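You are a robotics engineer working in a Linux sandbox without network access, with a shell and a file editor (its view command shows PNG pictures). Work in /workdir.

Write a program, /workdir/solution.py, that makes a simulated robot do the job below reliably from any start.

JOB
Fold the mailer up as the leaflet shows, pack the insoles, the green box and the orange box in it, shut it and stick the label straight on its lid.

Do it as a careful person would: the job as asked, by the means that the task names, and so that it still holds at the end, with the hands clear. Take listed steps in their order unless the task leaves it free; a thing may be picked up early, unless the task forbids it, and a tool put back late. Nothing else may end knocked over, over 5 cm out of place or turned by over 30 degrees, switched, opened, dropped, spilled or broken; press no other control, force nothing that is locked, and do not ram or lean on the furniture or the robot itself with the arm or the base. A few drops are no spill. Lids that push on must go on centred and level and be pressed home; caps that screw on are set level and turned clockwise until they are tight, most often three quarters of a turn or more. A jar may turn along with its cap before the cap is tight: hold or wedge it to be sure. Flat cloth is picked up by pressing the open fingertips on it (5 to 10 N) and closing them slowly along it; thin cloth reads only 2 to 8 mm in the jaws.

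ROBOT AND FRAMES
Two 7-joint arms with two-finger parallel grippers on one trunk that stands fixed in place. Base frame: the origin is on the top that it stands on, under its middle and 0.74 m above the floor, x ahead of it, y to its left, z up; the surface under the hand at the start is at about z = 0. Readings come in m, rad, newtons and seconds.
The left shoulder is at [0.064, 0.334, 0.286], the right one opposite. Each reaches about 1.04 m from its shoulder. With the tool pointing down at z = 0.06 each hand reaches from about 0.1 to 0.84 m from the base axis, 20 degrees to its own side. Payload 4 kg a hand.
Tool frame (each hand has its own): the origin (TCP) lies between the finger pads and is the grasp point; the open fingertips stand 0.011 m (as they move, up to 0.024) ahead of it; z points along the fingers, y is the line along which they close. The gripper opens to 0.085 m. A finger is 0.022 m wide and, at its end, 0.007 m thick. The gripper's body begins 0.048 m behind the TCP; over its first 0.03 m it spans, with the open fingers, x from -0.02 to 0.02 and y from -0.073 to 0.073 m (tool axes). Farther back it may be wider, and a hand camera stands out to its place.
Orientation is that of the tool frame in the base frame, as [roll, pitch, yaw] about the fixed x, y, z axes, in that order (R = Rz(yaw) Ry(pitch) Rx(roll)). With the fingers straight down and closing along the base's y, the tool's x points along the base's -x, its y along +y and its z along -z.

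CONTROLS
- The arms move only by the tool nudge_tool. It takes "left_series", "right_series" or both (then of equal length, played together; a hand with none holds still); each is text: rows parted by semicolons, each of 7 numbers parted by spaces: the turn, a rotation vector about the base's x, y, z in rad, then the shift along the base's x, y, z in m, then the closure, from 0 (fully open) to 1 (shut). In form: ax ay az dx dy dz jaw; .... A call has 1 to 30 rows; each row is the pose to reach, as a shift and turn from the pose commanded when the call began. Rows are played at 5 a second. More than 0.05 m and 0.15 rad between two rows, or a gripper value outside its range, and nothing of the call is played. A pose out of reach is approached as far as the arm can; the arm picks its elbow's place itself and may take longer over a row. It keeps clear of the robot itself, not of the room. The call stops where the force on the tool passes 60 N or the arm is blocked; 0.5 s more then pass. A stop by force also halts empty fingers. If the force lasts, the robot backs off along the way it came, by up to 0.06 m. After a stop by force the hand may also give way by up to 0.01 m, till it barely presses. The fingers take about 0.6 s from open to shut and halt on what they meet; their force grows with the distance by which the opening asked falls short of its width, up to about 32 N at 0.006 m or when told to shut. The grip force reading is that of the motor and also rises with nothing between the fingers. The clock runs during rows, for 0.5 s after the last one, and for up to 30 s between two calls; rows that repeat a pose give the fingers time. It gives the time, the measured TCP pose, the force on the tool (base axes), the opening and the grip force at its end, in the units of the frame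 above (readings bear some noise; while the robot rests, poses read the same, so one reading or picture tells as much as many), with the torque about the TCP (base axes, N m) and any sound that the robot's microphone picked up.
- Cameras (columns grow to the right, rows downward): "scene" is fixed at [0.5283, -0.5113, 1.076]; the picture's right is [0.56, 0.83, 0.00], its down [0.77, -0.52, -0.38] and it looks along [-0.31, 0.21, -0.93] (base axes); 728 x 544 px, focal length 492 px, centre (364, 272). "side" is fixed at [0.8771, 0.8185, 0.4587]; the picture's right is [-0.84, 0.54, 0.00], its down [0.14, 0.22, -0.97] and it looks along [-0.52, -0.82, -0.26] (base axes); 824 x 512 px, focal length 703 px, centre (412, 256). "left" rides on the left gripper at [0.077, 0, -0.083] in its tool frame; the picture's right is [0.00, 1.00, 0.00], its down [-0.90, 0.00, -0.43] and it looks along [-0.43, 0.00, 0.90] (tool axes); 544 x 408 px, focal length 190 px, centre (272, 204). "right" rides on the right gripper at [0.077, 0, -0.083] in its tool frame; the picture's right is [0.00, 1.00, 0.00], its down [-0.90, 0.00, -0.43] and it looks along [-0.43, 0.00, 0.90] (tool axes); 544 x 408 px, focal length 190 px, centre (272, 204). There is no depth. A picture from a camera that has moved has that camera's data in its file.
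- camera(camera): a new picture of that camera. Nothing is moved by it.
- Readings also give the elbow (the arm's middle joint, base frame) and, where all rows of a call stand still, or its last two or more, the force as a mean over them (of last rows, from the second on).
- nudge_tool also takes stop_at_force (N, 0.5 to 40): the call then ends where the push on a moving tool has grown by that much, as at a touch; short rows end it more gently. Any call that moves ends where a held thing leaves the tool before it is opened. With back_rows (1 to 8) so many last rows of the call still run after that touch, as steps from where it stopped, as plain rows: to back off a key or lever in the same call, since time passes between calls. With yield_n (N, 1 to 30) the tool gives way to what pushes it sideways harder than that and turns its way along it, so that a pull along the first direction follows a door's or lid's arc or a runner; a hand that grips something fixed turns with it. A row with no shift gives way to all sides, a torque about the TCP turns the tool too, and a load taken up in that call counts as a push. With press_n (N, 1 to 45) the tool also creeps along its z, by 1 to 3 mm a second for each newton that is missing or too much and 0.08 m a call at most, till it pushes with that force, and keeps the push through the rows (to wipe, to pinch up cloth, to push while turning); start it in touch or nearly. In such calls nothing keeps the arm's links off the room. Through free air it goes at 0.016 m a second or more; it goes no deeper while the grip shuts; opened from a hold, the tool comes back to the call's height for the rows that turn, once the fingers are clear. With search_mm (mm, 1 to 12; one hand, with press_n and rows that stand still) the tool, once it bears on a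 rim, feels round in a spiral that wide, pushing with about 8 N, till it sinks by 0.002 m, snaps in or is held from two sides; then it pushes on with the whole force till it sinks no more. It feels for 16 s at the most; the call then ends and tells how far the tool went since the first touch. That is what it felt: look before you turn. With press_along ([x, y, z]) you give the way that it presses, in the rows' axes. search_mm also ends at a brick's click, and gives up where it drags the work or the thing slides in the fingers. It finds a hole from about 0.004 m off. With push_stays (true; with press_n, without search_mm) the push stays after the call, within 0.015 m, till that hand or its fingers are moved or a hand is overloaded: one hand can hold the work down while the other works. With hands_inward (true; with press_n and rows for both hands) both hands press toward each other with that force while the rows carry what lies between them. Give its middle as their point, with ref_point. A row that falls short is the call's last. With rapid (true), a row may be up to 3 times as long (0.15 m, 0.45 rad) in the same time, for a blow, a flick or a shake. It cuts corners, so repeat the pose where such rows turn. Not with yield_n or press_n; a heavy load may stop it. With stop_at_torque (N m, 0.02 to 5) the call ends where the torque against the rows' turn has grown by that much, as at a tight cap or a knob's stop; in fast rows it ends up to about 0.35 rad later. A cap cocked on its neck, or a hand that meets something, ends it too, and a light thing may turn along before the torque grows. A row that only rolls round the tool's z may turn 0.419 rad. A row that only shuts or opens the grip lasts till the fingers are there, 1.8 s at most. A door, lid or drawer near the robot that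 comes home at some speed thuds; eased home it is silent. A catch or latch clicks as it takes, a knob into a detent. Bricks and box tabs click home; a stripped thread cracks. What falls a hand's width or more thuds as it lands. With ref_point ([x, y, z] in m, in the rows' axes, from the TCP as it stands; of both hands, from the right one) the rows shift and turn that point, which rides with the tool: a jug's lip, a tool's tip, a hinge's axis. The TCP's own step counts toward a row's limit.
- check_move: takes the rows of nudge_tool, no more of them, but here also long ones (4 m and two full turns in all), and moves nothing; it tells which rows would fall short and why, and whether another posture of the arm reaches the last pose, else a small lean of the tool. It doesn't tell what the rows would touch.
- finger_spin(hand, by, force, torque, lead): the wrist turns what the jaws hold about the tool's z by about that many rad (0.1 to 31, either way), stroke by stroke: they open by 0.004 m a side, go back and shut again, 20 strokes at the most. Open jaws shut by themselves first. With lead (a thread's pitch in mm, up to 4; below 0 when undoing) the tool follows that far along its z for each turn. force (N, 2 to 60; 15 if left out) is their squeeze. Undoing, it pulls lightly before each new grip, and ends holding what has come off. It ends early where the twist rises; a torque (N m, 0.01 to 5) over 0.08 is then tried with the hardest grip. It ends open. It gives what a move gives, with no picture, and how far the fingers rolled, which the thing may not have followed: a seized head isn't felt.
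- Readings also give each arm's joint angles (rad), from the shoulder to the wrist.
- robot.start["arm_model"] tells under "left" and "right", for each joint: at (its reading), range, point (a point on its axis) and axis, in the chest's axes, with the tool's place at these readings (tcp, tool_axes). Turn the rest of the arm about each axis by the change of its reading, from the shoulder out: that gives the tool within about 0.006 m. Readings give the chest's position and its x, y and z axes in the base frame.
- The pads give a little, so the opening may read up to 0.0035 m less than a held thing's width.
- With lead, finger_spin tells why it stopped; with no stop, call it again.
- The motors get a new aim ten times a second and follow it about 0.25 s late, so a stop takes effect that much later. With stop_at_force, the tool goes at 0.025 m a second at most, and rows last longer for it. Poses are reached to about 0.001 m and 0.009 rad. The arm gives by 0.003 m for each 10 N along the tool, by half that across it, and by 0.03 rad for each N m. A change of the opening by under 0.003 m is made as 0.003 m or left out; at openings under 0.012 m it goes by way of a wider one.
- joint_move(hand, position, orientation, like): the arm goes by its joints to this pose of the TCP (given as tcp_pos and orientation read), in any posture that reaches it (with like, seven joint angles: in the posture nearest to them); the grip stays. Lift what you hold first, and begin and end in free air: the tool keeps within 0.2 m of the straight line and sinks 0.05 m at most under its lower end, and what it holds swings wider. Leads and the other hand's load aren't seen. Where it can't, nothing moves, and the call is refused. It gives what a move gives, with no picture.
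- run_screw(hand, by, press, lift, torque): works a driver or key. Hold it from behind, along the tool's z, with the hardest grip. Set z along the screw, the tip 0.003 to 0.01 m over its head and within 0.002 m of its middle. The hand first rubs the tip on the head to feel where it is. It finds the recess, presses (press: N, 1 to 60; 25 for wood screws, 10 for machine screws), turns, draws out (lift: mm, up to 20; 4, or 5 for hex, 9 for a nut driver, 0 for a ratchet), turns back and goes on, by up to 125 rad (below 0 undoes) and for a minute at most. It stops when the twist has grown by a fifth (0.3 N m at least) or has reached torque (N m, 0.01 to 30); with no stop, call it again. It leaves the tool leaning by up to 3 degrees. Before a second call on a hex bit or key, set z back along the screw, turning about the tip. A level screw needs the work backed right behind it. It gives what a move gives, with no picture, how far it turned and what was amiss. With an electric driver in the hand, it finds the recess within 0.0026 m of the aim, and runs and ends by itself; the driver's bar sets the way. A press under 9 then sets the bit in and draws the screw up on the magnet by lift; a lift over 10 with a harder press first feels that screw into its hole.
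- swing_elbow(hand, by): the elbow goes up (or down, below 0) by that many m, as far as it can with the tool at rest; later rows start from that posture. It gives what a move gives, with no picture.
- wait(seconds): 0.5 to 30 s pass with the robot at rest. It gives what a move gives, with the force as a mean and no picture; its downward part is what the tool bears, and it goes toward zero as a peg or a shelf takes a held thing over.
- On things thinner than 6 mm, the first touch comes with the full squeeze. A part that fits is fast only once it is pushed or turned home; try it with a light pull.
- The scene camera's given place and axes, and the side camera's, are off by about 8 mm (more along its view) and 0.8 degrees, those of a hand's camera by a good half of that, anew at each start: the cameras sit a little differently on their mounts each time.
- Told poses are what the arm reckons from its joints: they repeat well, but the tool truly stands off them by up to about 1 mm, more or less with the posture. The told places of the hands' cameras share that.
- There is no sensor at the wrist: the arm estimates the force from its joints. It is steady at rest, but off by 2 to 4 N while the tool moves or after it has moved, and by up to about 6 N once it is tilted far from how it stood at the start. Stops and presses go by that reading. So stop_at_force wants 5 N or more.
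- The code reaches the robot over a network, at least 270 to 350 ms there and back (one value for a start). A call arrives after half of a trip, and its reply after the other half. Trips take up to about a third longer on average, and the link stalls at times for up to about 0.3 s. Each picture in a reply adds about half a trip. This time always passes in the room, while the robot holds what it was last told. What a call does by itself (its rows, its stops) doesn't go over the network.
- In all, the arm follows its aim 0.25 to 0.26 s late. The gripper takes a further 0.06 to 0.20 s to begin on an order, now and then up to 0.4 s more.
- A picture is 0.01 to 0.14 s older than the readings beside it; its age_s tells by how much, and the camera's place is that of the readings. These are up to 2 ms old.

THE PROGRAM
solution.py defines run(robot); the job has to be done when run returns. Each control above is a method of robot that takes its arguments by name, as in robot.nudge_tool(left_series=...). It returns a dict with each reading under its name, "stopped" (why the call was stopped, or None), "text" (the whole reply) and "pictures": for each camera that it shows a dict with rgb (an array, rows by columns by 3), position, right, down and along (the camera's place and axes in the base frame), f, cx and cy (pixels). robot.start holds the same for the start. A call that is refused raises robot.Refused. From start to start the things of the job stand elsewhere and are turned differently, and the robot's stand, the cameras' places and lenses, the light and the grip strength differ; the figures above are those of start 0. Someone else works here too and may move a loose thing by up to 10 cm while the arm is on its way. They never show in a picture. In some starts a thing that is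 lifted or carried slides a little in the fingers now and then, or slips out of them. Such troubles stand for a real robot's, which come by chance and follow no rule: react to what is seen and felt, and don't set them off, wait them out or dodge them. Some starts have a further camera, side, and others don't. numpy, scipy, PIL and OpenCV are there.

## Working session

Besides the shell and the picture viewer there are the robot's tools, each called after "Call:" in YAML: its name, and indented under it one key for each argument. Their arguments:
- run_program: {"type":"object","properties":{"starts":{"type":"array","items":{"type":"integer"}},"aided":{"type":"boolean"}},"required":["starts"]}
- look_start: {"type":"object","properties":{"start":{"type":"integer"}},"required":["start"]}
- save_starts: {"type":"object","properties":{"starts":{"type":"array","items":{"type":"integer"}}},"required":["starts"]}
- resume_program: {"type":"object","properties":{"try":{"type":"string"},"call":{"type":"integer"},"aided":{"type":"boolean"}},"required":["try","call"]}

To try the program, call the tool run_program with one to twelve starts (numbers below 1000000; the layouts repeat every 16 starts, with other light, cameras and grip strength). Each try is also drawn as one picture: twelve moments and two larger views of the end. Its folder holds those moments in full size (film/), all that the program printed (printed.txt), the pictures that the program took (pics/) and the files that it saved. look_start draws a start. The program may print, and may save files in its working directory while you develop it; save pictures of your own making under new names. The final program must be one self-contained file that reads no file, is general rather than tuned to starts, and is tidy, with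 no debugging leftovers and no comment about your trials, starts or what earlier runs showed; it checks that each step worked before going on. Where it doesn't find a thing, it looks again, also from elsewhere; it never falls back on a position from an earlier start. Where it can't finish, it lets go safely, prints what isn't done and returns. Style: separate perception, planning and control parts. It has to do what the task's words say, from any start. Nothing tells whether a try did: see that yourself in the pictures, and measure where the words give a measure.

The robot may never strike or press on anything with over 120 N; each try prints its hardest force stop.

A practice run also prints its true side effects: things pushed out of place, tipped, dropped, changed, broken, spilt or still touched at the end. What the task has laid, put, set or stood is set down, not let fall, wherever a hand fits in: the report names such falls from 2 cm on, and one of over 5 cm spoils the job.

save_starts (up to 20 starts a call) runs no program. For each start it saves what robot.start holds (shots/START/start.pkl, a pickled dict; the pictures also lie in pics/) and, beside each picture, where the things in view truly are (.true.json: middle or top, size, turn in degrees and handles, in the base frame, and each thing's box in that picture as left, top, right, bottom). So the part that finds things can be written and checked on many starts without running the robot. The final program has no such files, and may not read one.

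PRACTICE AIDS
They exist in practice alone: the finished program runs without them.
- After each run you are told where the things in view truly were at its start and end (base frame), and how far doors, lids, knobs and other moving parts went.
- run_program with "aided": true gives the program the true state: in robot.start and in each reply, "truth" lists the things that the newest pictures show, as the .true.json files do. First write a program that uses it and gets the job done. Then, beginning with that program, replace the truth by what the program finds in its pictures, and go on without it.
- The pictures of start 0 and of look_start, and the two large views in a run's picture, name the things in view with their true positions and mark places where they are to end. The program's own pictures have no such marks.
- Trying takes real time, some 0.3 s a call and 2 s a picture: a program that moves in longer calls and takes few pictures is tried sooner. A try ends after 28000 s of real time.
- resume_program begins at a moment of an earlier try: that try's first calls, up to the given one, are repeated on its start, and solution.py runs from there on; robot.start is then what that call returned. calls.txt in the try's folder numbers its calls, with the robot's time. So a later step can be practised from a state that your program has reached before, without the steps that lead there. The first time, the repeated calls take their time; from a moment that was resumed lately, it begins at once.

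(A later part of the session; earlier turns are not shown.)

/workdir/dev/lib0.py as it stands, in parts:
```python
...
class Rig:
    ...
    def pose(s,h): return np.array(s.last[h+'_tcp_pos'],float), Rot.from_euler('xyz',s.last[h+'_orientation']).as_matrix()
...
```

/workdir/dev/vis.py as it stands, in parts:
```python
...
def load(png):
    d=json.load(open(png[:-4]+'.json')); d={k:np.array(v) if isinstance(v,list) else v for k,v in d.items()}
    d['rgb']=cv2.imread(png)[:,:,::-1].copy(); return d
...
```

View /workdir/v/a.png

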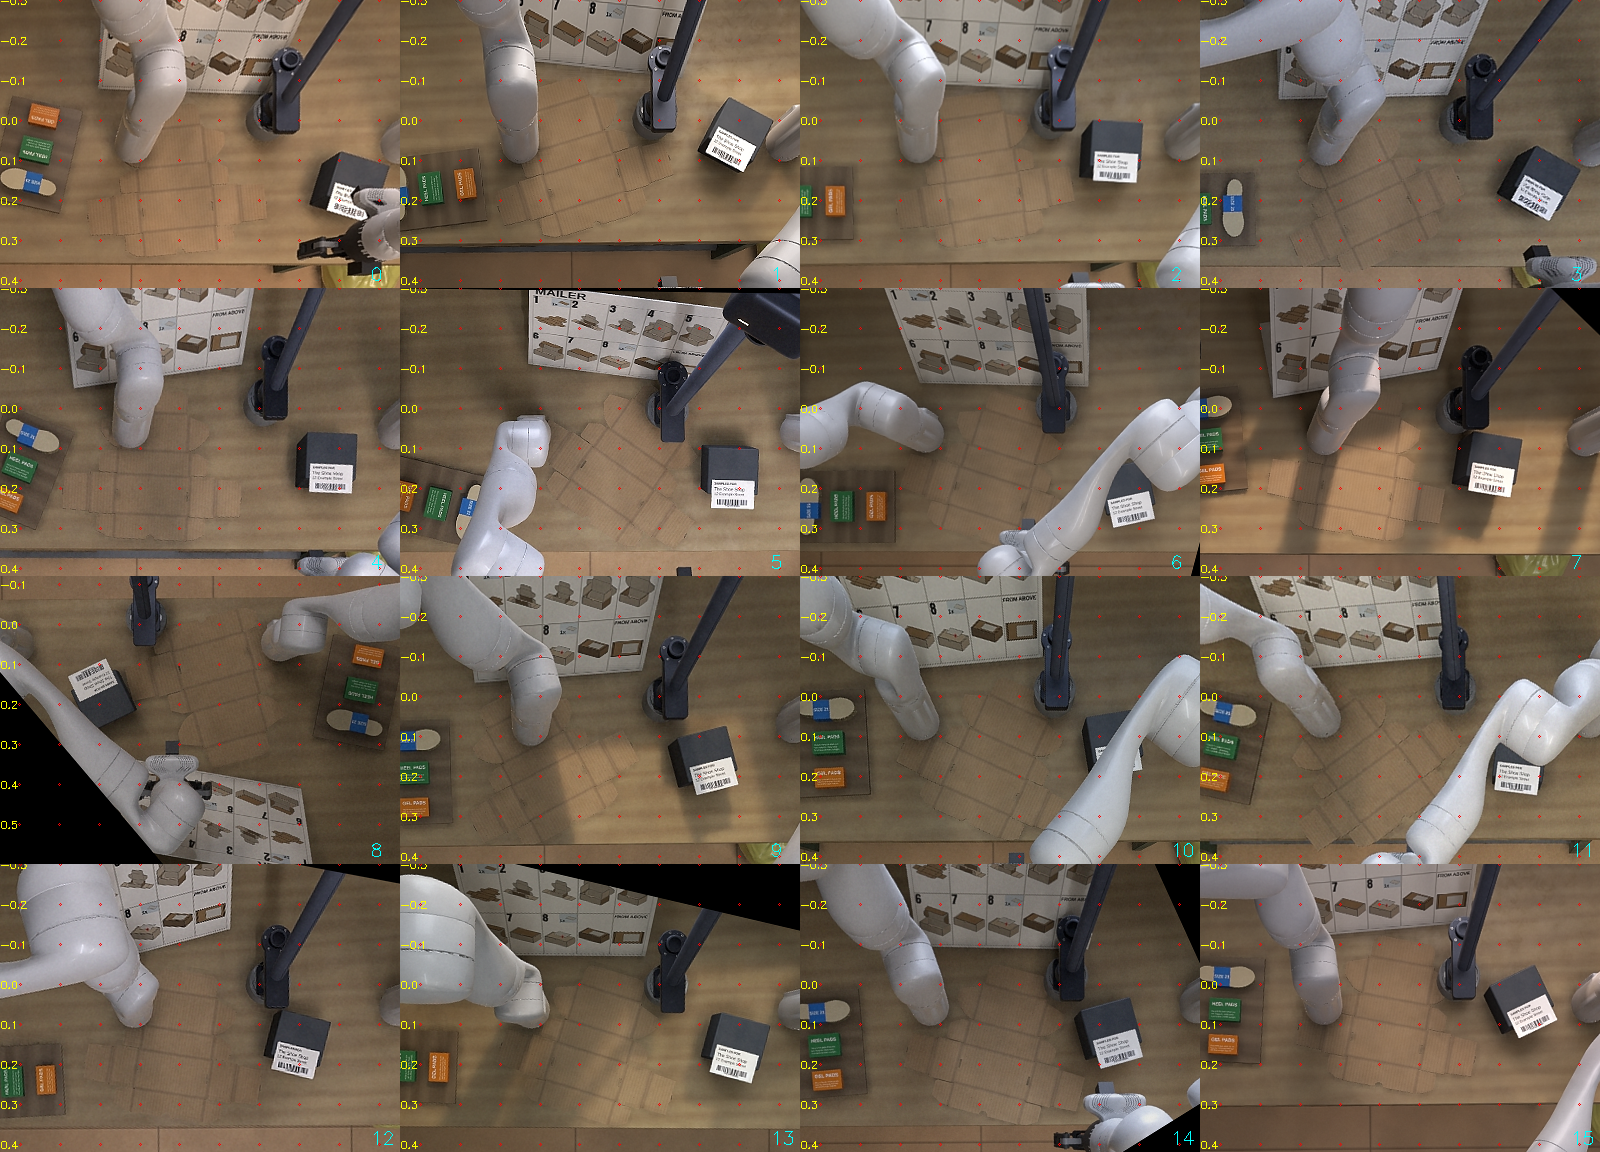

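```bash
mkdir -p /workdir/src; cd /workdir; cat > src/a_geom.py <<'E'
import itertools

import cv2
import numpy as np
from scipy import ndimage, optimize
from scipy.spatial.transform import Rotation

# =====================================================================================
# Geometry
# =====================================================================================

HANDS = ("left", "right")
X, Y, Z = np.eye(3)
rad, deg = np.radians, np.degrees


class Trouble(Exception):
    """A step that did not work and could not be put right."""


def vec(*values):
    return np.array(values, float)


def unit(v):
    return np.asarray(v, float) / np.linalg.norm(v)


def wrap(angle, period=2 * np.pi):
    return (angle + period / 2) % period - period / 2


def turn(axis, angle):
    """The matrix of a turn about a unit axis."""
    x, y, z = axis
    k = np.array([[0, -z, y], [z, 0, -x], [-y, x, 0]])
    return np.eye(3) + np.sin(angle) * k + (1 - np.cos(angle)) * k @ k


def turn_between(start, end):
    return Rotation.from_matrix(end @ start.T).as_rotvec()


def other(hand):
    return "left" if hand == "right" else "right"


class Place:
    """Where a thing lies on the bench: its middle and its turn about the vertical."""

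    def __init__(self, x, y, yaw):
        self.origin = vec(x, y, 0)
        self.yaw = wrap(yaw)
        self.axes = turn(Z, yaw)

    def __repr__(self):
        return f"({self.origin[0]:.4f}, {self.origin[1]:.4f}, {deg(self.yaw):.1f} deg)"

    def to_base(self, points):
        return np.asarray(points) @ self.axes.T + self.origin

    def to_own(self, points):
        return (np.asarray(points) - self.origin) @ self.axes

    def carry(self, poses):
        """Hand poses given in the thing's own frame, in the base frame."""
        return [Pose(self.to_base(p.tip), self.axes @ p.axes, p.gap) for p in poses]


FULL_GAP = 0.085
PAD_HALF_WIDTH = 0.011
PAD_THICKNESS = 0.0075


def finger_reach(gap):
    """How far the fingertips stand ahead of the TCP: they swing on links."""
    return np.sqrt(0.0575 ** 2 - (max(gap, 0) / 2 - 0.0057) ** 2) - 0.0332


class Pose:
    """A hand: the point between its fingertips, its tool axes (columns) and its opening."""

    def __init__(self, tip, axes, gap=0.0):
        self.tip, self.axes, self.gap = np.asarray(tip, float), axes, gap

    @classmethod
    def from_tcp(cls, tcp, axes, gap):
        return cls(tcp + axes[:, 2] * finger_reach(gap), axes, gap)

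    @property
    def tcp(self):
        return self.tip - self.axes[:, 2] * finger_reach(self.gap)

    def shifted(self, by):
        return Pose(self.tip + by, self.axes, self.gap)

    def backed(self, distance):
        return self.shifted(-distance * self.axes[:, 2])

    def at_height(self, z):
        return self.shifted((z - self.tip[2]) * Z)

    def opened(self, gap):
        return Pose(self.tip, self.axes, gap)

    def toward(self, end, share):
        swing = Rotation.from_rotvec(share * turn_between(self.axes, end.axes)).as_matrix()
        return Pose(self.tip + share * (end.tip - self.tip), swing @ self.axes,
                    self.gap + share * (end.gap - self.gap))

    def steps_to(self, end, step, twist):
        return max(1, int(np.ceil(max(np.linalg.norm(end.tcp - self.tcp) / step,
                                      np.linalg.norm(end.tip - self.tip) / step,
                                      np.linalg.norm(turn_between(self.axes, end.axes)) / twist) - 1e-6)))


def leaning(toward_x, toward_y, camera):
    """Tool axes with the fingers down, the wrist leaning by so many degrees toward x and y,
    and the camera on the given side."""
    z = -unit(vec(np.tan(rad(toward_x)), np.tan(rad(toward_y)), 1))
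    x = unit(camera - z * (camera @ z))
    return np.column_stack([x, np.cross(z, x), z])


E
cat > src/b_kin.py <<'E'
class Arm:
    """The kinematics of one arm, from the model that the robot gives."""

    def __init__(self, model, chest):
        self.limits = np.array(model["range"])
        self.zero = np.array(model["at"])
        self.points = np.array(model["point"]) + chest
        self.axes = np.array([unit(a) for a in model["axis"]])
        self.tcp = np.array(model["tcp"]) + chest
        self.tool = Rotation.from_matrix(np.array(model["tool_axes"]).T).as_matrix()
        self.tcp, self.tool, self.points, self.axes = self.forward(np.zeros(7))
        self.zero = np.zeros(7)
        self.signs = np.sign(self.axes.sum(axis=1))
        self.shoulder = vec(*self.points[0, :2], self.points[1, 2])
        self.upper, self.lower, self.hand = np.diff([*self.points[1::2, 2], self.tcp[2]])

    def forward(self, joints):
        """The TCP, the tool axes, and a point and the axis of each joint."""
        axes, shift, points, directions = np.eye(3), np.zeros(3), [], []
        for point, axis, angle in zip(self.points, self.axes, joints - self.zero):
            points.append(axes @ point + shift)
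            directions.append(axes @ axis)
            axes = axes @ turn(axis, angle)
            shift = points[-1] - axes @ point
        return axes @ self.tcp + shift, axes @ self.tool, np.array(points), np.array(directions)

    def wrist(self, pose):
        return pose.tcp - self.hand * pose.axes[:, 2]

    def posture(self, pose, swivel):
        """The joints and the elbow for a pose with the elbow swung out by an angle; None if out of reach."""
        reach = self.wrist(pose) - self.shoulder
        length = np.linalg.norm(reach)
        bend = (length ** 2 - self.upper ** 2 - self.lower ** 2) / (2 * self.upper * self.lower)
        if abs(bend) > 0.999:
            return None
        line = reach / length
        along = (self.upper ** 2 - self.lower ** 2 + length ** 2) / (2 * length)
        elbow = along * line + np.sqrt(self.upper ** 2 - along ** 2) * (turn(line, swivel) @ unit(Z - line * line[2]))
        angles = [np.arctan2(elbow[1], elbow[0]), np.arccos(np.clip(elbow[2] / self.upper, -1, 1))]
        frame = turn(Z, angles[0]) @ turn(Y, angles[1])
        forearm = frame.T @ (reach - elbow)
        angles += [np.arctan2(forearm[1], forearm[0]), np.arccos(bend)]
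        rest = (frame @ turn(Z, angles[2]) @ turn(Y, angles[3])).T @ pose.axes @ self.tool.T
        angles += [np.arctan2(rest[1, 2], rest[0, 2]), np.arccos(np.clip(rest[2, 2], -1, 1)),
                   np.arctan2(rest[2, 1], -rest[2, 0])]
        return np.array(angles) * self.signs, self.shoulder + elbow

    def follow(self, joints, pose):
        """The joints after a short straight move to a pose, made with the least joint motion."""
        for _ in range(3):
            tcp, tool, points, axes = self.forward(joints)
            jacobian = np.vstack([np.cross(axes, tcp - points).T, axes.T])
            error = np.concatenate([pose.tcp - tcp, turn_between(tool, pose.axes)])
            joints = joints + jacobian.T @ np.linalg.solve(jacobian @ jacobian.T + 1e-4 * np.eye(6), error)
        return joints


E
cat > t5.py <<'E'
import json,pickle,sys
exec(open('src/a_geom.py').read());exec(open('src/b_kin.py').read())
np.set_printoptions(precision=3,suppress=True,linewidth=200)
m=pickle.load(open('shots/0/start.pkl','rb'))['arm_model']
A={h:Arm(m[h],vec(0,0,.2859)) for h in HANDS}
L=[json.loads(l) for l in open(sys.argv[1])]
def sw(a,q):
    _,_,P,_=a.forward(q); l=unit(P[5]-a.shoulder); u=unit(Z-l*l[2]); e=P[3]-a.shoulder
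    return round(deg(np.arctan2(e@np.cross(l,u),e@u)))
for a,b in zip(L,L[1:]):
  for h in HANDS:
    P=[Pose.from_tcp(np.array(d[h+'_tcp_pos']),Rotation.from_euler('xyz',d[h+'_orientation']).as_matrix(),0) for d in(a,b)]
    n=P[0].steps_to(P[1],0.02,0.05)
    if n<3: continue
    q=q0=np.array(a[h+'_joint angles']); q1=np.array(b[h+'_joint angles'])
    for i in range(1,n+1): q=A[h].follow(q,P[0].toward(P[1],i/n))
    print(h,b['t'],n,'swivel from',sw(A[h],q0),'pred',sw(A[h],q),'real',sw(A[h],q1),q1,A[h].posture(P[1],rad(sw(A[h],q1)))[0]-q1)
E
python3 t5.py runs/010_start0/log.jsonl
```

```text
left 4.1 30 swivel from -1 pred 16 real 16 [ 0.033  0.691  0.435  1.037 -0.108  1.262  2.443] [-0.02   0.009 -0.042 -0.014  0.026  0.    -0.02 ]
left 13.0 26 swivel from 16 pred 4 real -88 [-0.623  1.157 -1.726  1.004  1.555  1.871  3.054] [-0.033 -0.017 -0.021  0.028 -0.014  0.018 -0.001]
left 19.0 23 swivel from -88 pred -91 real -84 [-0.236  1.161 -1.765  1.663  1.136  1.707  2.943] [-0.032 -0.011 -0.04   0.028 -0.021  0.026 -0.013]
right 19.0 41 swivel from -2 pred 27 real 21 [ 0.117  0.532 -0.634  1.627  0.342  1.103 -2.416] [-0.038 -0.005 -0.06   0.016  0.025  0.01  -0.03 ]
left 21.1 13 swivel from -84 pred -103 real -102 [-0.452  1.436 -1.958  1.878  1.265  1.283  2.948] [-0.037 -0.015 -0.032  0.025 -0.035  0.014 -0.003]
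left 24.7 3 swivel from -102 pred -99 real -99 [-0.311  1.408 -1.908  1.815  1.318  1.241  2.876] [-0.035 -0.014 -0.031  0.026 -0.031  0.017 -0.004]
left 33.7 6 swivel from -98 pred -102 real -103 [-0.454  1.442 -1.96   1.878  1.267  1.286  2.95 ] [-0.031 -0.01  -0.041  0.025 -0.028  0.027 -0.011]
right 33.7 15 swivel from 20 pred 16 real 16 [-0.646  0.401 -0.63   1.817  0.272  1.012 -1.662] [-0.037 -0.009 -0.051  0.017  0.012  0.005 -0.019]
left 37.0 34 swivel from -103 pred -64 real -49 [ 0.452  0.892 -1.148  1.573  0.85   1.241  1.121] [-0.027 -0.016 -0.036  0.026 -0.001  0.014 -0.016]
left 39.5 7 swivel from -49 pred -48 real -47 [ 0.723  0.946 -1.049  1.6    0.892  1.134  0.873] [-0.025 -0.013 -0.035  0.025  0.003  0.017 -0.015]
left 40.9 3 swivel from -47 pred -46 real -47 [ 0.805  0.932 -1.058  1.642  0.897  1.121  0.754] [-0.028 -0.011 -0.04   0.026  0.008  0.017 -0.02 ]
left 42.4 3 swivel from -47 pred -46 real -46 [ 0.906  0.915 -1.044  1.667  0.885  1.1    0.649] [-0.029 -0.01  -0.044  0.024  0.009  0.019 -0.021]
left 43.8 3 swivel from -46 pred -45 real -45 [ 1.014  0.904 -1.03   1.672  0.871  1.089  0.553] [-0.028 -0.011 -0.043  0.025  0.009  0.018 -0.02 ]
left 45.2 3 swivel from -45 pred -44 real -45 [ 1.122  0.911 -1.03   1.656  0.873  1.098  0.454] [-0.025 -0.013 -0.038  0.025  0.005  0.014 -0.019]
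```

```bash
cd /workdir && ls -la . dev src runs && cat src/a_geom.py src/b_kin.py
```

```text
.:
total 68
drwxr-xr-x  9 agent agent 4096 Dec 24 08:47 .
drwxr-xr-x 22 root  root  4096 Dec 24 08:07 ..
drwxr-xr-x  2 agent agent 4096 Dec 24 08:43 dev
drwxr-xr-x  2 agent agent 4096 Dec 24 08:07 pics
drwxr-xr-x 11 agent agent 4096 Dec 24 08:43 runs
drwxr-xr-x 18 agent agent 4096 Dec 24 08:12 shots
-rw-r--r--  1 agent agent 6418 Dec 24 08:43 solution.py
drwxr-xr-x  2 agent agent 4096 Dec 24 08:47 src
drwxr-xr-x  3 agent agent 4096 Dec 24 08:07 start0
-rw-r--r--  1 agent agent 1195 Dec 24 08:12 t1.py
-rw-r--r--  1 agent agent  817 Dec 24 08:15 t2.py
-rw-r--r--  1 agent agent  939 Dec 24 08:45 t3.py
-rw-r--r--  1 agent agent  680 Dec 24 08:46 t4.py
-rw-r--r--  1 agent agent  953 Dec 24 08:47 t5.py
drwxr-xr-x  2 agent agent 4096 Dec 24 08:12 v

dev:
total 48
drwxr-xr-x 2 agent agent 4096 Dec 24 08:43 .
drwxr-xr-x 9 agent agent 4096 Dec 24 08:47 ..
-rw-r--r-- 1 agent agent 1193 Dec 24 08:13 e1.py
-rw-r--r-- 1 agent agent 1991 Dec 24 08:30 e2.py
-rw-r--r-- 1 agent agent  788 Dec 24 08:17 e3.py
-rw-r--r-- 1 agent agent 1332 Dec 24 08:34 e4.py
-rw-r--r-- 1 agent agent 1803 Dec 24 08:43 e5.py
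-rw-r--r-- 1 agent agent 1059 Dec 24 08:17 kin.py
-rw-r--r-- 1 agent agent 4615 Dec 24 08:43 lib0.py
-rw-r--r-- 1 agent agent  800 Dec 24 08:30 mont.py
-rw-r--r-- 1 agent agent  698 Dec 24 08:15 vis.py

runs:
total 44
drwxr-xr-x 11 agent agent 4096 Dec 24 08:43 .
drwxr-xr-x  9 agent agent 4096 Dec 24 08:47 ..
drwxr-xr-x  4 agent agent 4096 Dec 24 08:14 002_start0
drwxr-xr-x  4 agent agent 4096 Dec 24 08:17 003_start14
drwxr-xr-x  4 agent agent 4096 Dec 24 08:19 004_start0
drwxr-xr-x  4 agent agent 4096 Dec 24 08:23 005_start0
drwxr-xr-x  4 agent agent 4096 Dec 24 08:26 006_start0
drwxr-xr-x  4 agent agent 4096 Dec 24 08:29 007_start0
drwxr-xr-x  4 agent agent 4096 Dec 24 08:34 008_start0
drwxr-xr-x  4 agent agent 4096 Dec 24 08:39 009_start0
drwxr-xr-x  4 agent agent 4096 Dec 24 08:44 010_start0

src:
total 16
drwxr-xr-x 2 agent agent 4096 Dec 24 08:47 .
drwxr-xr-x 9 agent agent 4096 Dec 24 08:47 ..
-rw-r--r-- 1 agent agent 3748 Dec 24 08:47 a_geom.py
-rw-r--r-- 1 agent agent 3126 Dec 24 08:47 b_kin.py
import itertools

import cv2
import numpy as np
from scipy import ndimage, optimize
from scipy.spatial.transform import Rotation

# =====================================================================================
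# Geometry
# =====================================================================================

HANDS = ("left", "right")
X, Y, Z = np.eye(3)
rad, deg = np.radians, np.degrees


class Trouble(Exception):
    """A step that did not work and could not be put right."""


def vec(*values):
    return np.array(values, float)


def unit(v):
    return np.asarray(v, float) / np.linalg.norm(v)


def wrap(angle, period=2 * np.pi):
    return (angle + period / 2) % period - period / 2


def turn(axis, angle):
    """The matrix of a turn about a unit axis."""
    x, y, z = axis
    k = np.array([[0, -z, y], [z, 0, -x], [-y, x, 0]])
    return np.eye(3) + np.sin(angle) * k + (1 - np.cos(angle)) * k @ k


def turn_between(start, end):
    return Rotation.from_matrix(end @ start.T).as_rotvec()


def other(hand):
    return "left" if hand == "right" else "right"


class Place:
    """Where a thing lies on the bench: its middle and its turn about the vertical."""

    def __init__(self, x, y, yaw):
        self.origin = vec(x, y, 0)
        self.yaw = wrap(yaw)
        self.axes = turn(Z, yaw)

    def __repr__(self):
        return f"({self.origin[0]:.4f}, {self.origin[1]:.4f}, {deg(self.yaw):.1f} deg)"

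    def to_base(self, points):
        return np.asarray(points) @ self.axes.T + self.origin

    def to_own(self, points):
        return (np.asarray(points) - self.origin) @ self.axes

    def carry(self, poses):
        """Hand poses given in the thing's own frame, in the base frame."""
        return [Pose(self.to_base(p.tip), self.axes @ p.axes, p.gap) for p in poses]


FULL_GAP = 0.085
PAD_HALF_WIDTH = 0.011
PAD_THICKNESS = 0.0075


def finger_reach(gap):
    """How far the fingertips stand ahead of the TCP: they swing on links."""
    return np.sqrt(0.0575 ** 2 - (max(gap, 0) / 2 - 0.0057) ** 2) - 0.0332


class Pose:
    """A hand: the point between its fingertips, its tool axes (columns) and its opening."""

    def __init__(self, tip, axes, gap=0.0):
        self.tip, self.axes, self.gap = np.asarray(tip, float), axes, gap

    @classmethod
    def from_tcp(cls, tcp, axes, gap):
        return cls(tcp + axes[:, 2] * finger_reach(gap), axes, gap)

    @property
    def tcp(self):
        return self.tip - self.axes[:, 2] * finger_reach(self.gap)

    def shifted(self, by):
        return Pose(self.tip + by, self.axes, self.gap)

    def backed(self, distance):
        return self.shifted(-distance * self.axes[:, 2])

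    def at_height(self, z):
        return self.shifted((z - self.tip[2]) * Z)

    def opened(self, gap):
        return Pose(self.tip, self.axes, gap)

    def toward(self, end, share):
        swing = Rotation.from_rotvec(share * turn_between(self.axes, end.axes)).as_matrix()
        return Pose(self.tip + share * (end.tip - self.tip), swing @ self.axes,
                    self.gap + share * (end.gap - self.gap))

    def steps_to(self, end, step, twist):
        return max(1, int(np.ceil(max(np.linalg.norm(end.tcp - self.tcp) / step,
                                      np.linalg.norm(end.tip - self.tip) / step,
                                      np.linalg.norm(turn_between(self.axes, end.axes)) / twist) - 1e-6)))


def leaning(toward_x, toward_y, camera):
    """Tool axes with the fingers down, the wrist leaning by so many degrees toward x and y,
    and the camera on the given side."""
    z = -unit(vec(np.tan(rad(toward_x)), np.tan(rad(toward_y)), 1))
    x = unit(camera - z * (camera @ z))
    return np.column_stack([x, np.cross(z, x), z])


class Arm:
    """The kinematics of one arm, from the model that the robot gives."""

    def __init__(self, model, chest):
        self.limits = np.array(model["range"])
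        self.zero = np.array(model["at"])
        self.points = np.array(model["point"]) + chest
        self.axes = np.array([unit(a) for a in model["axis"]])
        self.tcp = np.array(model["tcp"]) + chest
        self.tool = Rotation.from_matrix(np.array(model["tool_axes"]).T).as_matrix()
        self.tcp, self.tool, self.points, self.axes = self.forward(np.zeros(7))
        self.zero = np.zeros(7)
        self.signs = np.sign(self.axes.sum(axis=1))
        self.shoulder = vec(*self.points[0, :2], self.points[1, 2])
        self.upper, self.lower, self.hand = np.diff([*self.points[1::2, 2], self.tcp[2]])

    def forward(self, joints):
        """The TCP, the tool axes, and a point and the axis of each joint."""
        axes, shift, points, directions = np.eye(3), np.zeros(3), [], []
        for point, axis, angle in zip(self.points, self.axes, joints - self.zero):
            points.append(axes @ point + shift)
            directions.append(axes @ axis)
            axes = axes @ turn(axis, angle)
            shift = points[-1] - axes @ point
        return axes @ self.tcp + shift, axes @ self.tool, np.array(points), np.array(directions)

    def wrist(self, pose):
        return pose.tcp - self.hand * pose.axes[:, 2]

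    def posture(self, pose, swivel):
        """The joints and the elbow for a pose with the elbow swung out by an angle; None if out of reach."""
        reach = self.wrist(pose) - self.shoulder
        length = np.linalg.norm(reach)
        bend = (length ** 2 - self.upper ** 2 - self.lower ** 2) / (2 * self.upper * self.lower)
        if abs(bend) > 0.999:
            return None
        line = reach / length
        along = (self.upper ** 2 - self.lower ** 2 + length ** 2) / (2 * length)
        elbow = along * line + np.sqrt(self.upper ** 2 - along ** 2) * (turn(line, swivel) @ unit(Z - line * line[2]))
        angles = [np.arctan2(elbow[1], elbow[0]), np.arccos(np.clip(elbow[2] / self.upper, -1, 1))]
        frame = turn(Z, angles[0]) @ turn(Y, angles[1])
        forearm = frame.T @ (reach - elbow)
        angles += [np.arctan2(forearm[1], forearm[0]), np.arccos(bend)]
        rest = (frame @ turn(Z, angles[2]) @ turn(Y, angles[3])).T @ pose.axes @ self.tool.T
        angles += [np.arctan2(rest[1, 2], rest[0, 2]), np.arccos(np.clip(rest[2, 2], -1, 1)),
                   np.arctan2(rest[2, 1], -rest[2, 0])]
        return np.array(angles) * self.signs, self.shoulder + elbow

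    def follow(self, joints, pose):
        """The joints after a short straight move to a pose, made with the least joint motion."""
        for _ in range(3):
            tcp, tool, points, axes = self.forward(joints)
            jacobian = np.vstack([np.cross(axes, tcp - points).T, axes.T])
            error = np.concatenate([pose.tcp - tcp, turn_between(tool, pose.axes)])
            joints = joints + jacobian.T @ np.linalg.solve(jacobian @ jacobian.T + 1e-4 * np.eye(6), error)
        return joints
```

```bash
cd /workdir && cat dev/lib0.py && cat dev/e5.py && cat dev/vis.py dev/mont.py
```

```text
import numpy as np, json, pickle, time
from scipy.spatial.transform import Rotation as Rot
np.set_printoptions(precision=4, suppress=True, linewidth=200)
def V(*a): return np.array(a, float)
def unit(v): v=np.asarray(v,float); return v/np.linalg.norm(v)
def Rz(a): return Rot.from_rotvec([0,0,a]).as_matrix()
def Ry(a): return Rot.from_rotvec([0,a,0]).as_matrix()
def Rx(a): return Rot.from_rotvec([a,0,0]).as_matrix()
rad=np.radians
DOWN=np.diag([-1.,1,-1])
def frame(z,x):
    z=unit(z); x=np.asarray(x,float); x=unit(x-z*(x@z)); return np.c_[x,np.cross(z,x),z]
class Rig:
    def __init__(s,robot):
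        s.r=robot; s.last=robot.start if 'left_width' in robot.start else robot.wait(seconds=0.5); s.cmd={}; s.truth={}
        for h in('left','right'):
            s.cmd[h]=[*s.pose(h), float(np.clip(1-s.last[h+'_width']/0.085,0,1))]
        s.note(robot.start)
    def note(s,rep):
        if 'left_width' in rep:
            with open('log.jsonl','a') as f: f.write(json.dumps({k:v for k,v in rep.items() if k not in('pictures','text','arm_model')},default=str)+'\n')
        for t in (rep.get('truth') or {}).get('things',[]) if isinstance(rep.get('truth'),dict) else (rep.get('truth') or []):
            s.truth[t['name']]=dict(t,t=rep.get('t'))
    def pose(s,h): return np.array(s.last[h+'_tcp_pos'],float), Rot.from_euler('xyz',s.last[h+'_orientation']).as_matrix()
    def force(s,h): return np.array(s.last[h+'_force'])
    def play(s,paths,**kw):
        n=max(len(p) for p in paths.values())
        paths={h:list(p)+[p[-1]]*(n-len(p)) for h,p in paths.items()}
        for i in range(0,n,30):
            a={}
            for h,p in paths.items():
                p0,R0,_=s.cmd[h]
                a[h+'_series']='; '.join(' '.join('%.5f'%v for v in [*Rot.from_matrix(R@R0.T).as_rotvec(),*(q-p0),j]) for q,R,j in p[i:i+30])
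            rep=s.r.nudge_tool(**a,**kw); s.last=rep; s.note(rep)
            for h,p in paths.items():
                s.cmd[h]=list(p[i:i+30][-1])
                if rep['stopped'] or 'press_n' in kw: s.cmd[h][:2]=s.pose(h)
            if rep['stopped']:
                print('STOP',rep['stopped']); return rep
        return rep
    def go(s,step=0.045,turn=0.14,left=None,right=None,**kw):
        W={h:(w if isinstance(w,list) else [w]) for h,w in(('left',left),('right',right)) if w is not None}
        n=max(len(w) for w in W.values()); cur={h:list(s.cmd[h]) for h in W}; P={h:[] for h in W}
        for i in range(n):
            T={h:[c if t is None else t for c,t in zip(cur[h],list(w[min(i,len(w)-1)])+[None]*3)] for h,w in W.items()}
            rv={h:Rot.from_matrix(T[h][1]@cur[h][1].T).as_rotvec() for h in W}
            k=max(1,*[int(np.ceil(max(np.linalg.norm(T[h][0]-cur[h][0])/step,np.linalg.norm(rv[h])/turn))) for h in W])
            for h in W:
                for j in range(1,k+1):
                    u=j/k; P[h].append((cur[h][0]+u*(T[h][0]-cur[h][0]),Rot.from_rotvec(rv[h]*u).as_matrix()@cur[h][1],cur[h][2]+u*(T[h][2]-cur[h][2])))
            cur=T
        return s.play(P,**kw)
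    def cam(s,c):
        rep=s.r.camera(camera=c); s.note(rep); return rep
    def show(s,tag=''):
        L=s.last
        print(tag,'t',L['t'],*[f"| {h[0]} p{np.array(L[h+'_tcp_pos'])} err{(np.array(L[h+'_tcp_pos'])-s.cmd[h][0])*1000} F{L[h+'_force']} w{L[h+'_width']}" for h in('left','right')])
def tipadv(jaw):
    w=0.0854*(1-jaw); y=w/2-0.0057
    return np.sqrt(0.0575**2-y*y)-0.044+0.0108
class Loc:
    def __init__(s,c,yaw): s.c=V(c[0],c[1],0); s.R=Rz(yaw)
    def __call__(s,tip,R,jaw):
        R=s.R@R; return (s.c+s.R@np.asarray(tip,float)-R[:,2]*tipadv(jaw),R,jaw)
def angs(g,*names):
    return {n[7:]:t['now'] for n,t in g.truth.items() if 'now' in t and abs(t['now'])>0.3}, g.truth['mailer']['centre'],g.truth['mailer']['yaw']
PIV={'right inner wall':(161,0),'right wall top':(154,0),'right outer wall':(93,0),'left inner wall':(-161,0),'left wall top':(-154,0),'left outer wall':(-93,0),'front wall':(0,-49),'back wall':(0,49),'lid':(0,110),'tuck flap':(0,205),'right front ear':(90,-80),'right back ear':(90,80),'left front ear':(-90,-80),'left back ear':(-90,80)}
def mpose(g):
    m=g.truth['mailer']; A=[(0,0)];B=[m['centre'][:2]]
    for n,p in PIV.items():
        t=g.truth.get('mailer '+n)
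        if t and t['t']==m['t'] and abs(t['pivot'][2]-0.002)<0.004: A.append(V(*p)/1000);B.append(t['pivot'][:2])
    if len(A)<4: return Loc(m['centre'],rad(m['yaw']))
    A=np.array(A,float)@[1,1j];B=np.array(B)@[1,1j]
    a=np.angle(((B-B.mean())*np.conj(A-A.mean())).sum()); c=B.mean()-A.mean()*np.exp(1j*a)
    return Loc((c.real,c.imag),a)
def run(robot):
    g=Rig(robot); S=robot.start['pictures']['side']
    def chk(**k):
        a={}
        for h,P in k.items():
            p0,R0,_=g.cmd[h]; a[h+'_series']='; '.join(' '.join('%.5f'%v for v in [*Rot.from_matrix(R@R0.T).as_rotvec(),*(q-p0),j]) for q,R,j in P)
        r=robot.check_move(**a); print('CHK',r['text'][:700],[k for k in r])
    R=frame(S['down'],S['along']); p=S['position']+0.42*S['along']+0.08*S['down']
    g.go(left=(p,R,1.0)); g.go(left=(p,R,1.0)); g.show(); out=[(g.pose('left'),g.last['left_width'],g.cam('side')['pictures']['side'])]
    g.go(left=(p,R,0.4)); out.append((g.pose('left'),g.last['left_width'],g.cam('side')['pictures']['side']))
    R=R@Rz(np.pi/2)
    g.go(left=(p,R,1.0)); out.append((g.pose('left'),g.last['left_width'],g.cam('side')['pictures']['side']))
    pickle.dump(out,open('e5.pkl','wb'))
    Rl=frame(V(0,0,-1),V(0,1,0)); Rr=frame(V(0,0,-1),V(0,-1,0))
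    g.go(left=(V(0.45,0.12,0.2),Rl,1.0),right=[(V(0.45,-0.5,0.25),DOWN,1.0),(V(0.45,-0.1,0.2),Rr,1.0)]); g.show()
    chk(left=[(V(0.45,0.06-0.01*i,0.2),Rl,1.0) for i in range(12)])
    Rl=frame(V(0,-0.7,-1),V(0,1,0))
    g.go(left=(V(0.45,0.05,0.2),Rl,1.0)); g.show()
    chk(left=[(V(0.45,0.02-0.01*i,0.2),Rl,1.0) for i in range(12)])
    for y in (-0.01,-0.03,-0.04,-0.05,-0.06,-0.07):
        g.go(left=(V(0.45,y,0.2),Rl,1.0),step=0.01,stop_at_force=8); g.show(y)
    g.go(left=(V(0.45,0.05,0.2),Rl,1.0),right=(V(0.45,-0.4,0.2),))
    g.go(left=[(V(0.3,-0.1,0.15),DOWN,1.0)]); print(g.last['left_joint angles'],g.last['left_elbow'])
    chk(left=[(V(0.3-0.03*i,-0.15,0.1),DOWN,1.0) for i in range(12)])
    for x in (0.2,0.15,0.1,0.05,0.0):
        g.go(left=(V(x,-0.15,0.1),DOWN,1.0),step=0.02); g.show(x); print(g.last['left_joint angles'],g.last['left_elbow'])
    g.cam('side')
import numpy as np, cv2, json
def load(png):
    d=json.load(open(png[:-4]+'.json')); d={k:np.array(v) if isinstance(v,list) else v for k,v in d.items()}
    d['rgb']=cv2.imread(png)[:,:,::-1].copy(); return d
def proj(p,X):
    d=np.asarray(X,float)-p['position']; z=d@p['along']
    return np.stack([p['cx']+p['f']*(d@p['right'])/z,p['cy']+p['f']*(d@p['down'])/z],-1)
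def ortho(p,c,yaw,xr,yr,res,z=0.003):
    xs=np.arange(xr[0],xr[1],res); ys=np.arange(yr[1],yr[0],-res); X,Y=np.meshgrid(xs,ys)
    W=np.stack([c[0]+X*np.cos(yaw)-Y*np.sin(yaw),c[1]+X*np.sin(yaw)+Y*np.cos(yaw),X*0+z],-1)
    uv=proj(p,W).astype(np.float32)-0.5
    return cv2.remap(p['rgb'],uv[...,0],uv[...,1],cv2.INTER_CUBIC)
import sys,cv2,numpy as np
def mont(files,out='v/a.png',cols=3,w=520):
    ims=[]
    for f in files:
        crop=None
        if '@' in f: f,c=f.split('@'); crop=[int(x) for x in c.split(',')]
        im=cv2.imread(f)
        if crop: im=im[crop[1]:crop[3],crop[0]:crop[2]]
        im=cv2.resize(im,(w,int(im.shape[0]*w/im.shape[1])),interpolation=cv2.INTER_CUBIC if w>im.shape[1] else cv2.INTER_AREA)
        cv2.putText(im,f.split('/')[-1][:-4],(3,14),0,0.5,(0,255,255)); ims.append(im)
    h=max(i.shape[0] for i in ims); rows=-(-len(ims)//cols); W=np.zeros((rows*h,min(cols,len(ims))*w,3),np.uint8)
    for k,i in enumerate(ims): W[k//cols*h:k//cols*h+i.shape[0],k%cols*w:k%cols*w+w]=i
    cv2.imwrite(out,W)
if __name__=='__main__': mont(sys.argv[3:],cols=int(sys.argv[1]),w=int(sys.argv[2]))
```

View /workdir/start0/pics/000_scene.png

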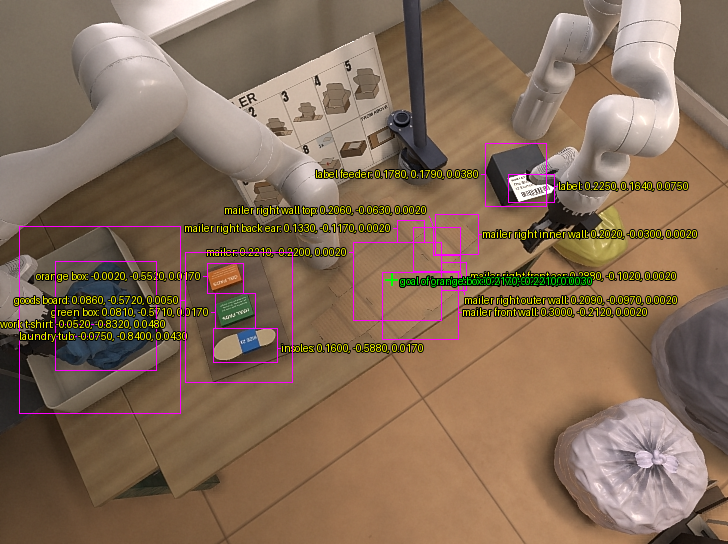

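```bash
cd /workdir && python3 -c "
import json
d=json.load(open('shots/0/pics/000_scene.true.json'))
for t in (d['things'] if isinstance(d,dict) else d): print(json.dumps(t))
print({k:v for k,v in d.items() if k!='things'} if isinstance(d,dict) else '')
" | cut -c1-520; ls v runs/002_start0/pics runs/003_start14/pics
```

```text
{"name": "mailer", "centre": [0.221, -0.22, 0.002], "size": [0.186, 0.098, 0.003], "yaw": 96.0, "tilt": 0, "foot_top_z": [0.0, 0.003], "box": [353, 242, 441, 320]}
{"name": "insoles", "centre": [0.16, -0.588, 0.017], "size": [0.139, 0.05, 0.016], "yaw": -103.0, "tilt": 0, "foot_top_z": [0.009, 0.025], "box": [213, 328, 277, 362]}
{"name": "mailer inside", "top": [0.217, -0.221, 0.003], "size": [0.142, 0.071], "yaw": 96.0}
{"name": "green box", "centre": [0.081, -0.571, 0.017], "size": [0.075, 0.054, 0.016], "yaw": -103.0, "tilt": 0, "foot_top_z": [0.009, 0.025], "box": [215, 293, 255, 328]}
{"name": "orange box", "centre": [-0.002, -0.552, 0.017], "size": [0.07, 0.046, 0.016], "yaw": -103.0, "tilt": 0, "foot_top_z": [0.009, 0.025], "box": [207, 263, 243, 293]}
{"name": "label", "centre": [0.225, 0.164, 0.075], "size": [0.1, 0.066, 0.0], "yaw": 73.0, "tilt": 0, "foot_top_z": [0.075, 0.076], "box": [508, 174, 554, 202]}
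{"name": "work t-shirt", "centre": [-0.052, -0.832, 0.048], "corners": [[0.019, -0.742, 0.007], [-0.2, -0.767, 0.011], [-0.153, -0.917, 0.006], [0.023, -0.895, 0.065]], "top_z": 0.148, "own_corners": [[-0.061, -0.738, 0.008], [-0.033, -0.842, 0.006], [-0.181, -0.751, 0.016], [0.007, -0.763, 0.005]], "lies_open": 0.12, "neck": [-0.085, -0.942, 0.008], "box": [55, 261, 156, 370]}
{"name": "mailer right front ear", "centre": [0.288, -0.102, 0.002], "handles": [[0.283, -0.087, 0.002]], "moves": "turns", "axis": [1.0, 0.1, 0.0], "pivot": [0.292, -0.123, 0.002], "now": -0.0, "shut_open": [90.0, 0.0], "box": [441, 262, 466, 290]}
{"name": "laundry tub", "centre": [-0.075, -0.84, 0.043], "size": [0.33, 0.26, 0.085], "yaw": -180.0, "tilt": 0, "foot_top_z": [0.0, 0.085], "box": [19, 226, 180, 413]}
{"name": "mailer right inner wall", "centre": [0.202, -0.03, 0.002], "handles": [[0.2, -0.008, 0.002]], "moves": "turns", "axis": [1.0, 0.1, 0.0], "pivot": [0.205, -0.06, 0.002], "now": -0.0, "shut_open": [90.0, 0.0], "box": [435, 214, 478, 254]}
{"name": "mailer right wall top", "centre": [0.206, -0.063, 0.002], "moves": "turns", "axis": [1.0, 0.1, 0.0], "pivot": [0.206, -0.067, 0.002], "now": -0.0, "shut_open": [90.0, 0.0], "box": [433, 227, 460, 255]}
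{"name": "mailer right outer wall", "centre": [0.209, -0.097, 0.002], "moves": "turns", "axis": [1.0, 0.1, 0.0], "pivot": [0.212, -0.127, 0.002], "now": -0.0, "shut_open": [90.0, 0.0], "box": [413, 227, 460, 271]}
{"name": "mailer front wall", "centre": [0.3, -0.212, 0.002], "moves": "turns", "axis": [0.1, -1.0, 0.0], "pivot": [0.27, -0.215, 0.002], "now": 0.0, "shut_open": [90.0, 0.0], "box": [382, 272, 458, 339]}
{"name": "label feeder", "centre": [0.178, 0.179, 0.038], "size": [0.12, 0.118, 0.075], "yaw": 73.0, "tilt": 0, "foot_top_z": [0.0, 0.075], "box": [485, 143, 546, 206]}
{"name": "goods board", "centre": [0.086, -0.572, 0.005], "size": [0.18, 0.26, 0.009], "yaw": -103.0, "tilt": 0, "foot_top_z": [0.0, 0.009], "box": [185, 252, 292, 382]}
{"name": "mailer right back ear", "centre": [0.133, -0.117, 0.002], "handles": [[0.135, -0.101, 0.002]], "moves": "turns", "axis": [1.0, 0.1, 0.0], "pivot": [0.132, -0.139, 0.002], "now": 0.0, "shut_open": [90.0, 0.0], "box": [397, 220, 424, 242]}
{'time_s': 0.0}
runs/002_start0/pics:
000_left.json
000_left.png
000_right.json
000_right.png
000_scene.json
000_scene.png
000_side.json
000_side.png
003_left.json
003_left.png
006_left.json
006_left.png
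008_left.json
008_left.png
010_left.json
010_left.png
013_left.json
013_left.png
022_scene.json
022_scene.png
025_scene.json
025_scene.png

runs/003_start14/pics:
000_left.json
000_left.png
000_right.json
000_right.png
000_scene.json
000_scene.png
000_side.json
000_side.png
009_left.json
009_left.png
010_side.json
010_side.png
023_left.json
023_left.png
024_side.json
024_side.png
027_left.json
027_left.png

v:
a.png
b.png
sc0.png
sc1.png
sc2.png
sc3.png
```

```bash
cd /workdir && python3 dev/mont.py 2 700 runs/003_start14/pics/009_left.png runs/003_start14/pics/023_left.png runs/003_start14/pics/027_left.png runs/003_start14/pics/024_side.png
```

```text
(no output)
```

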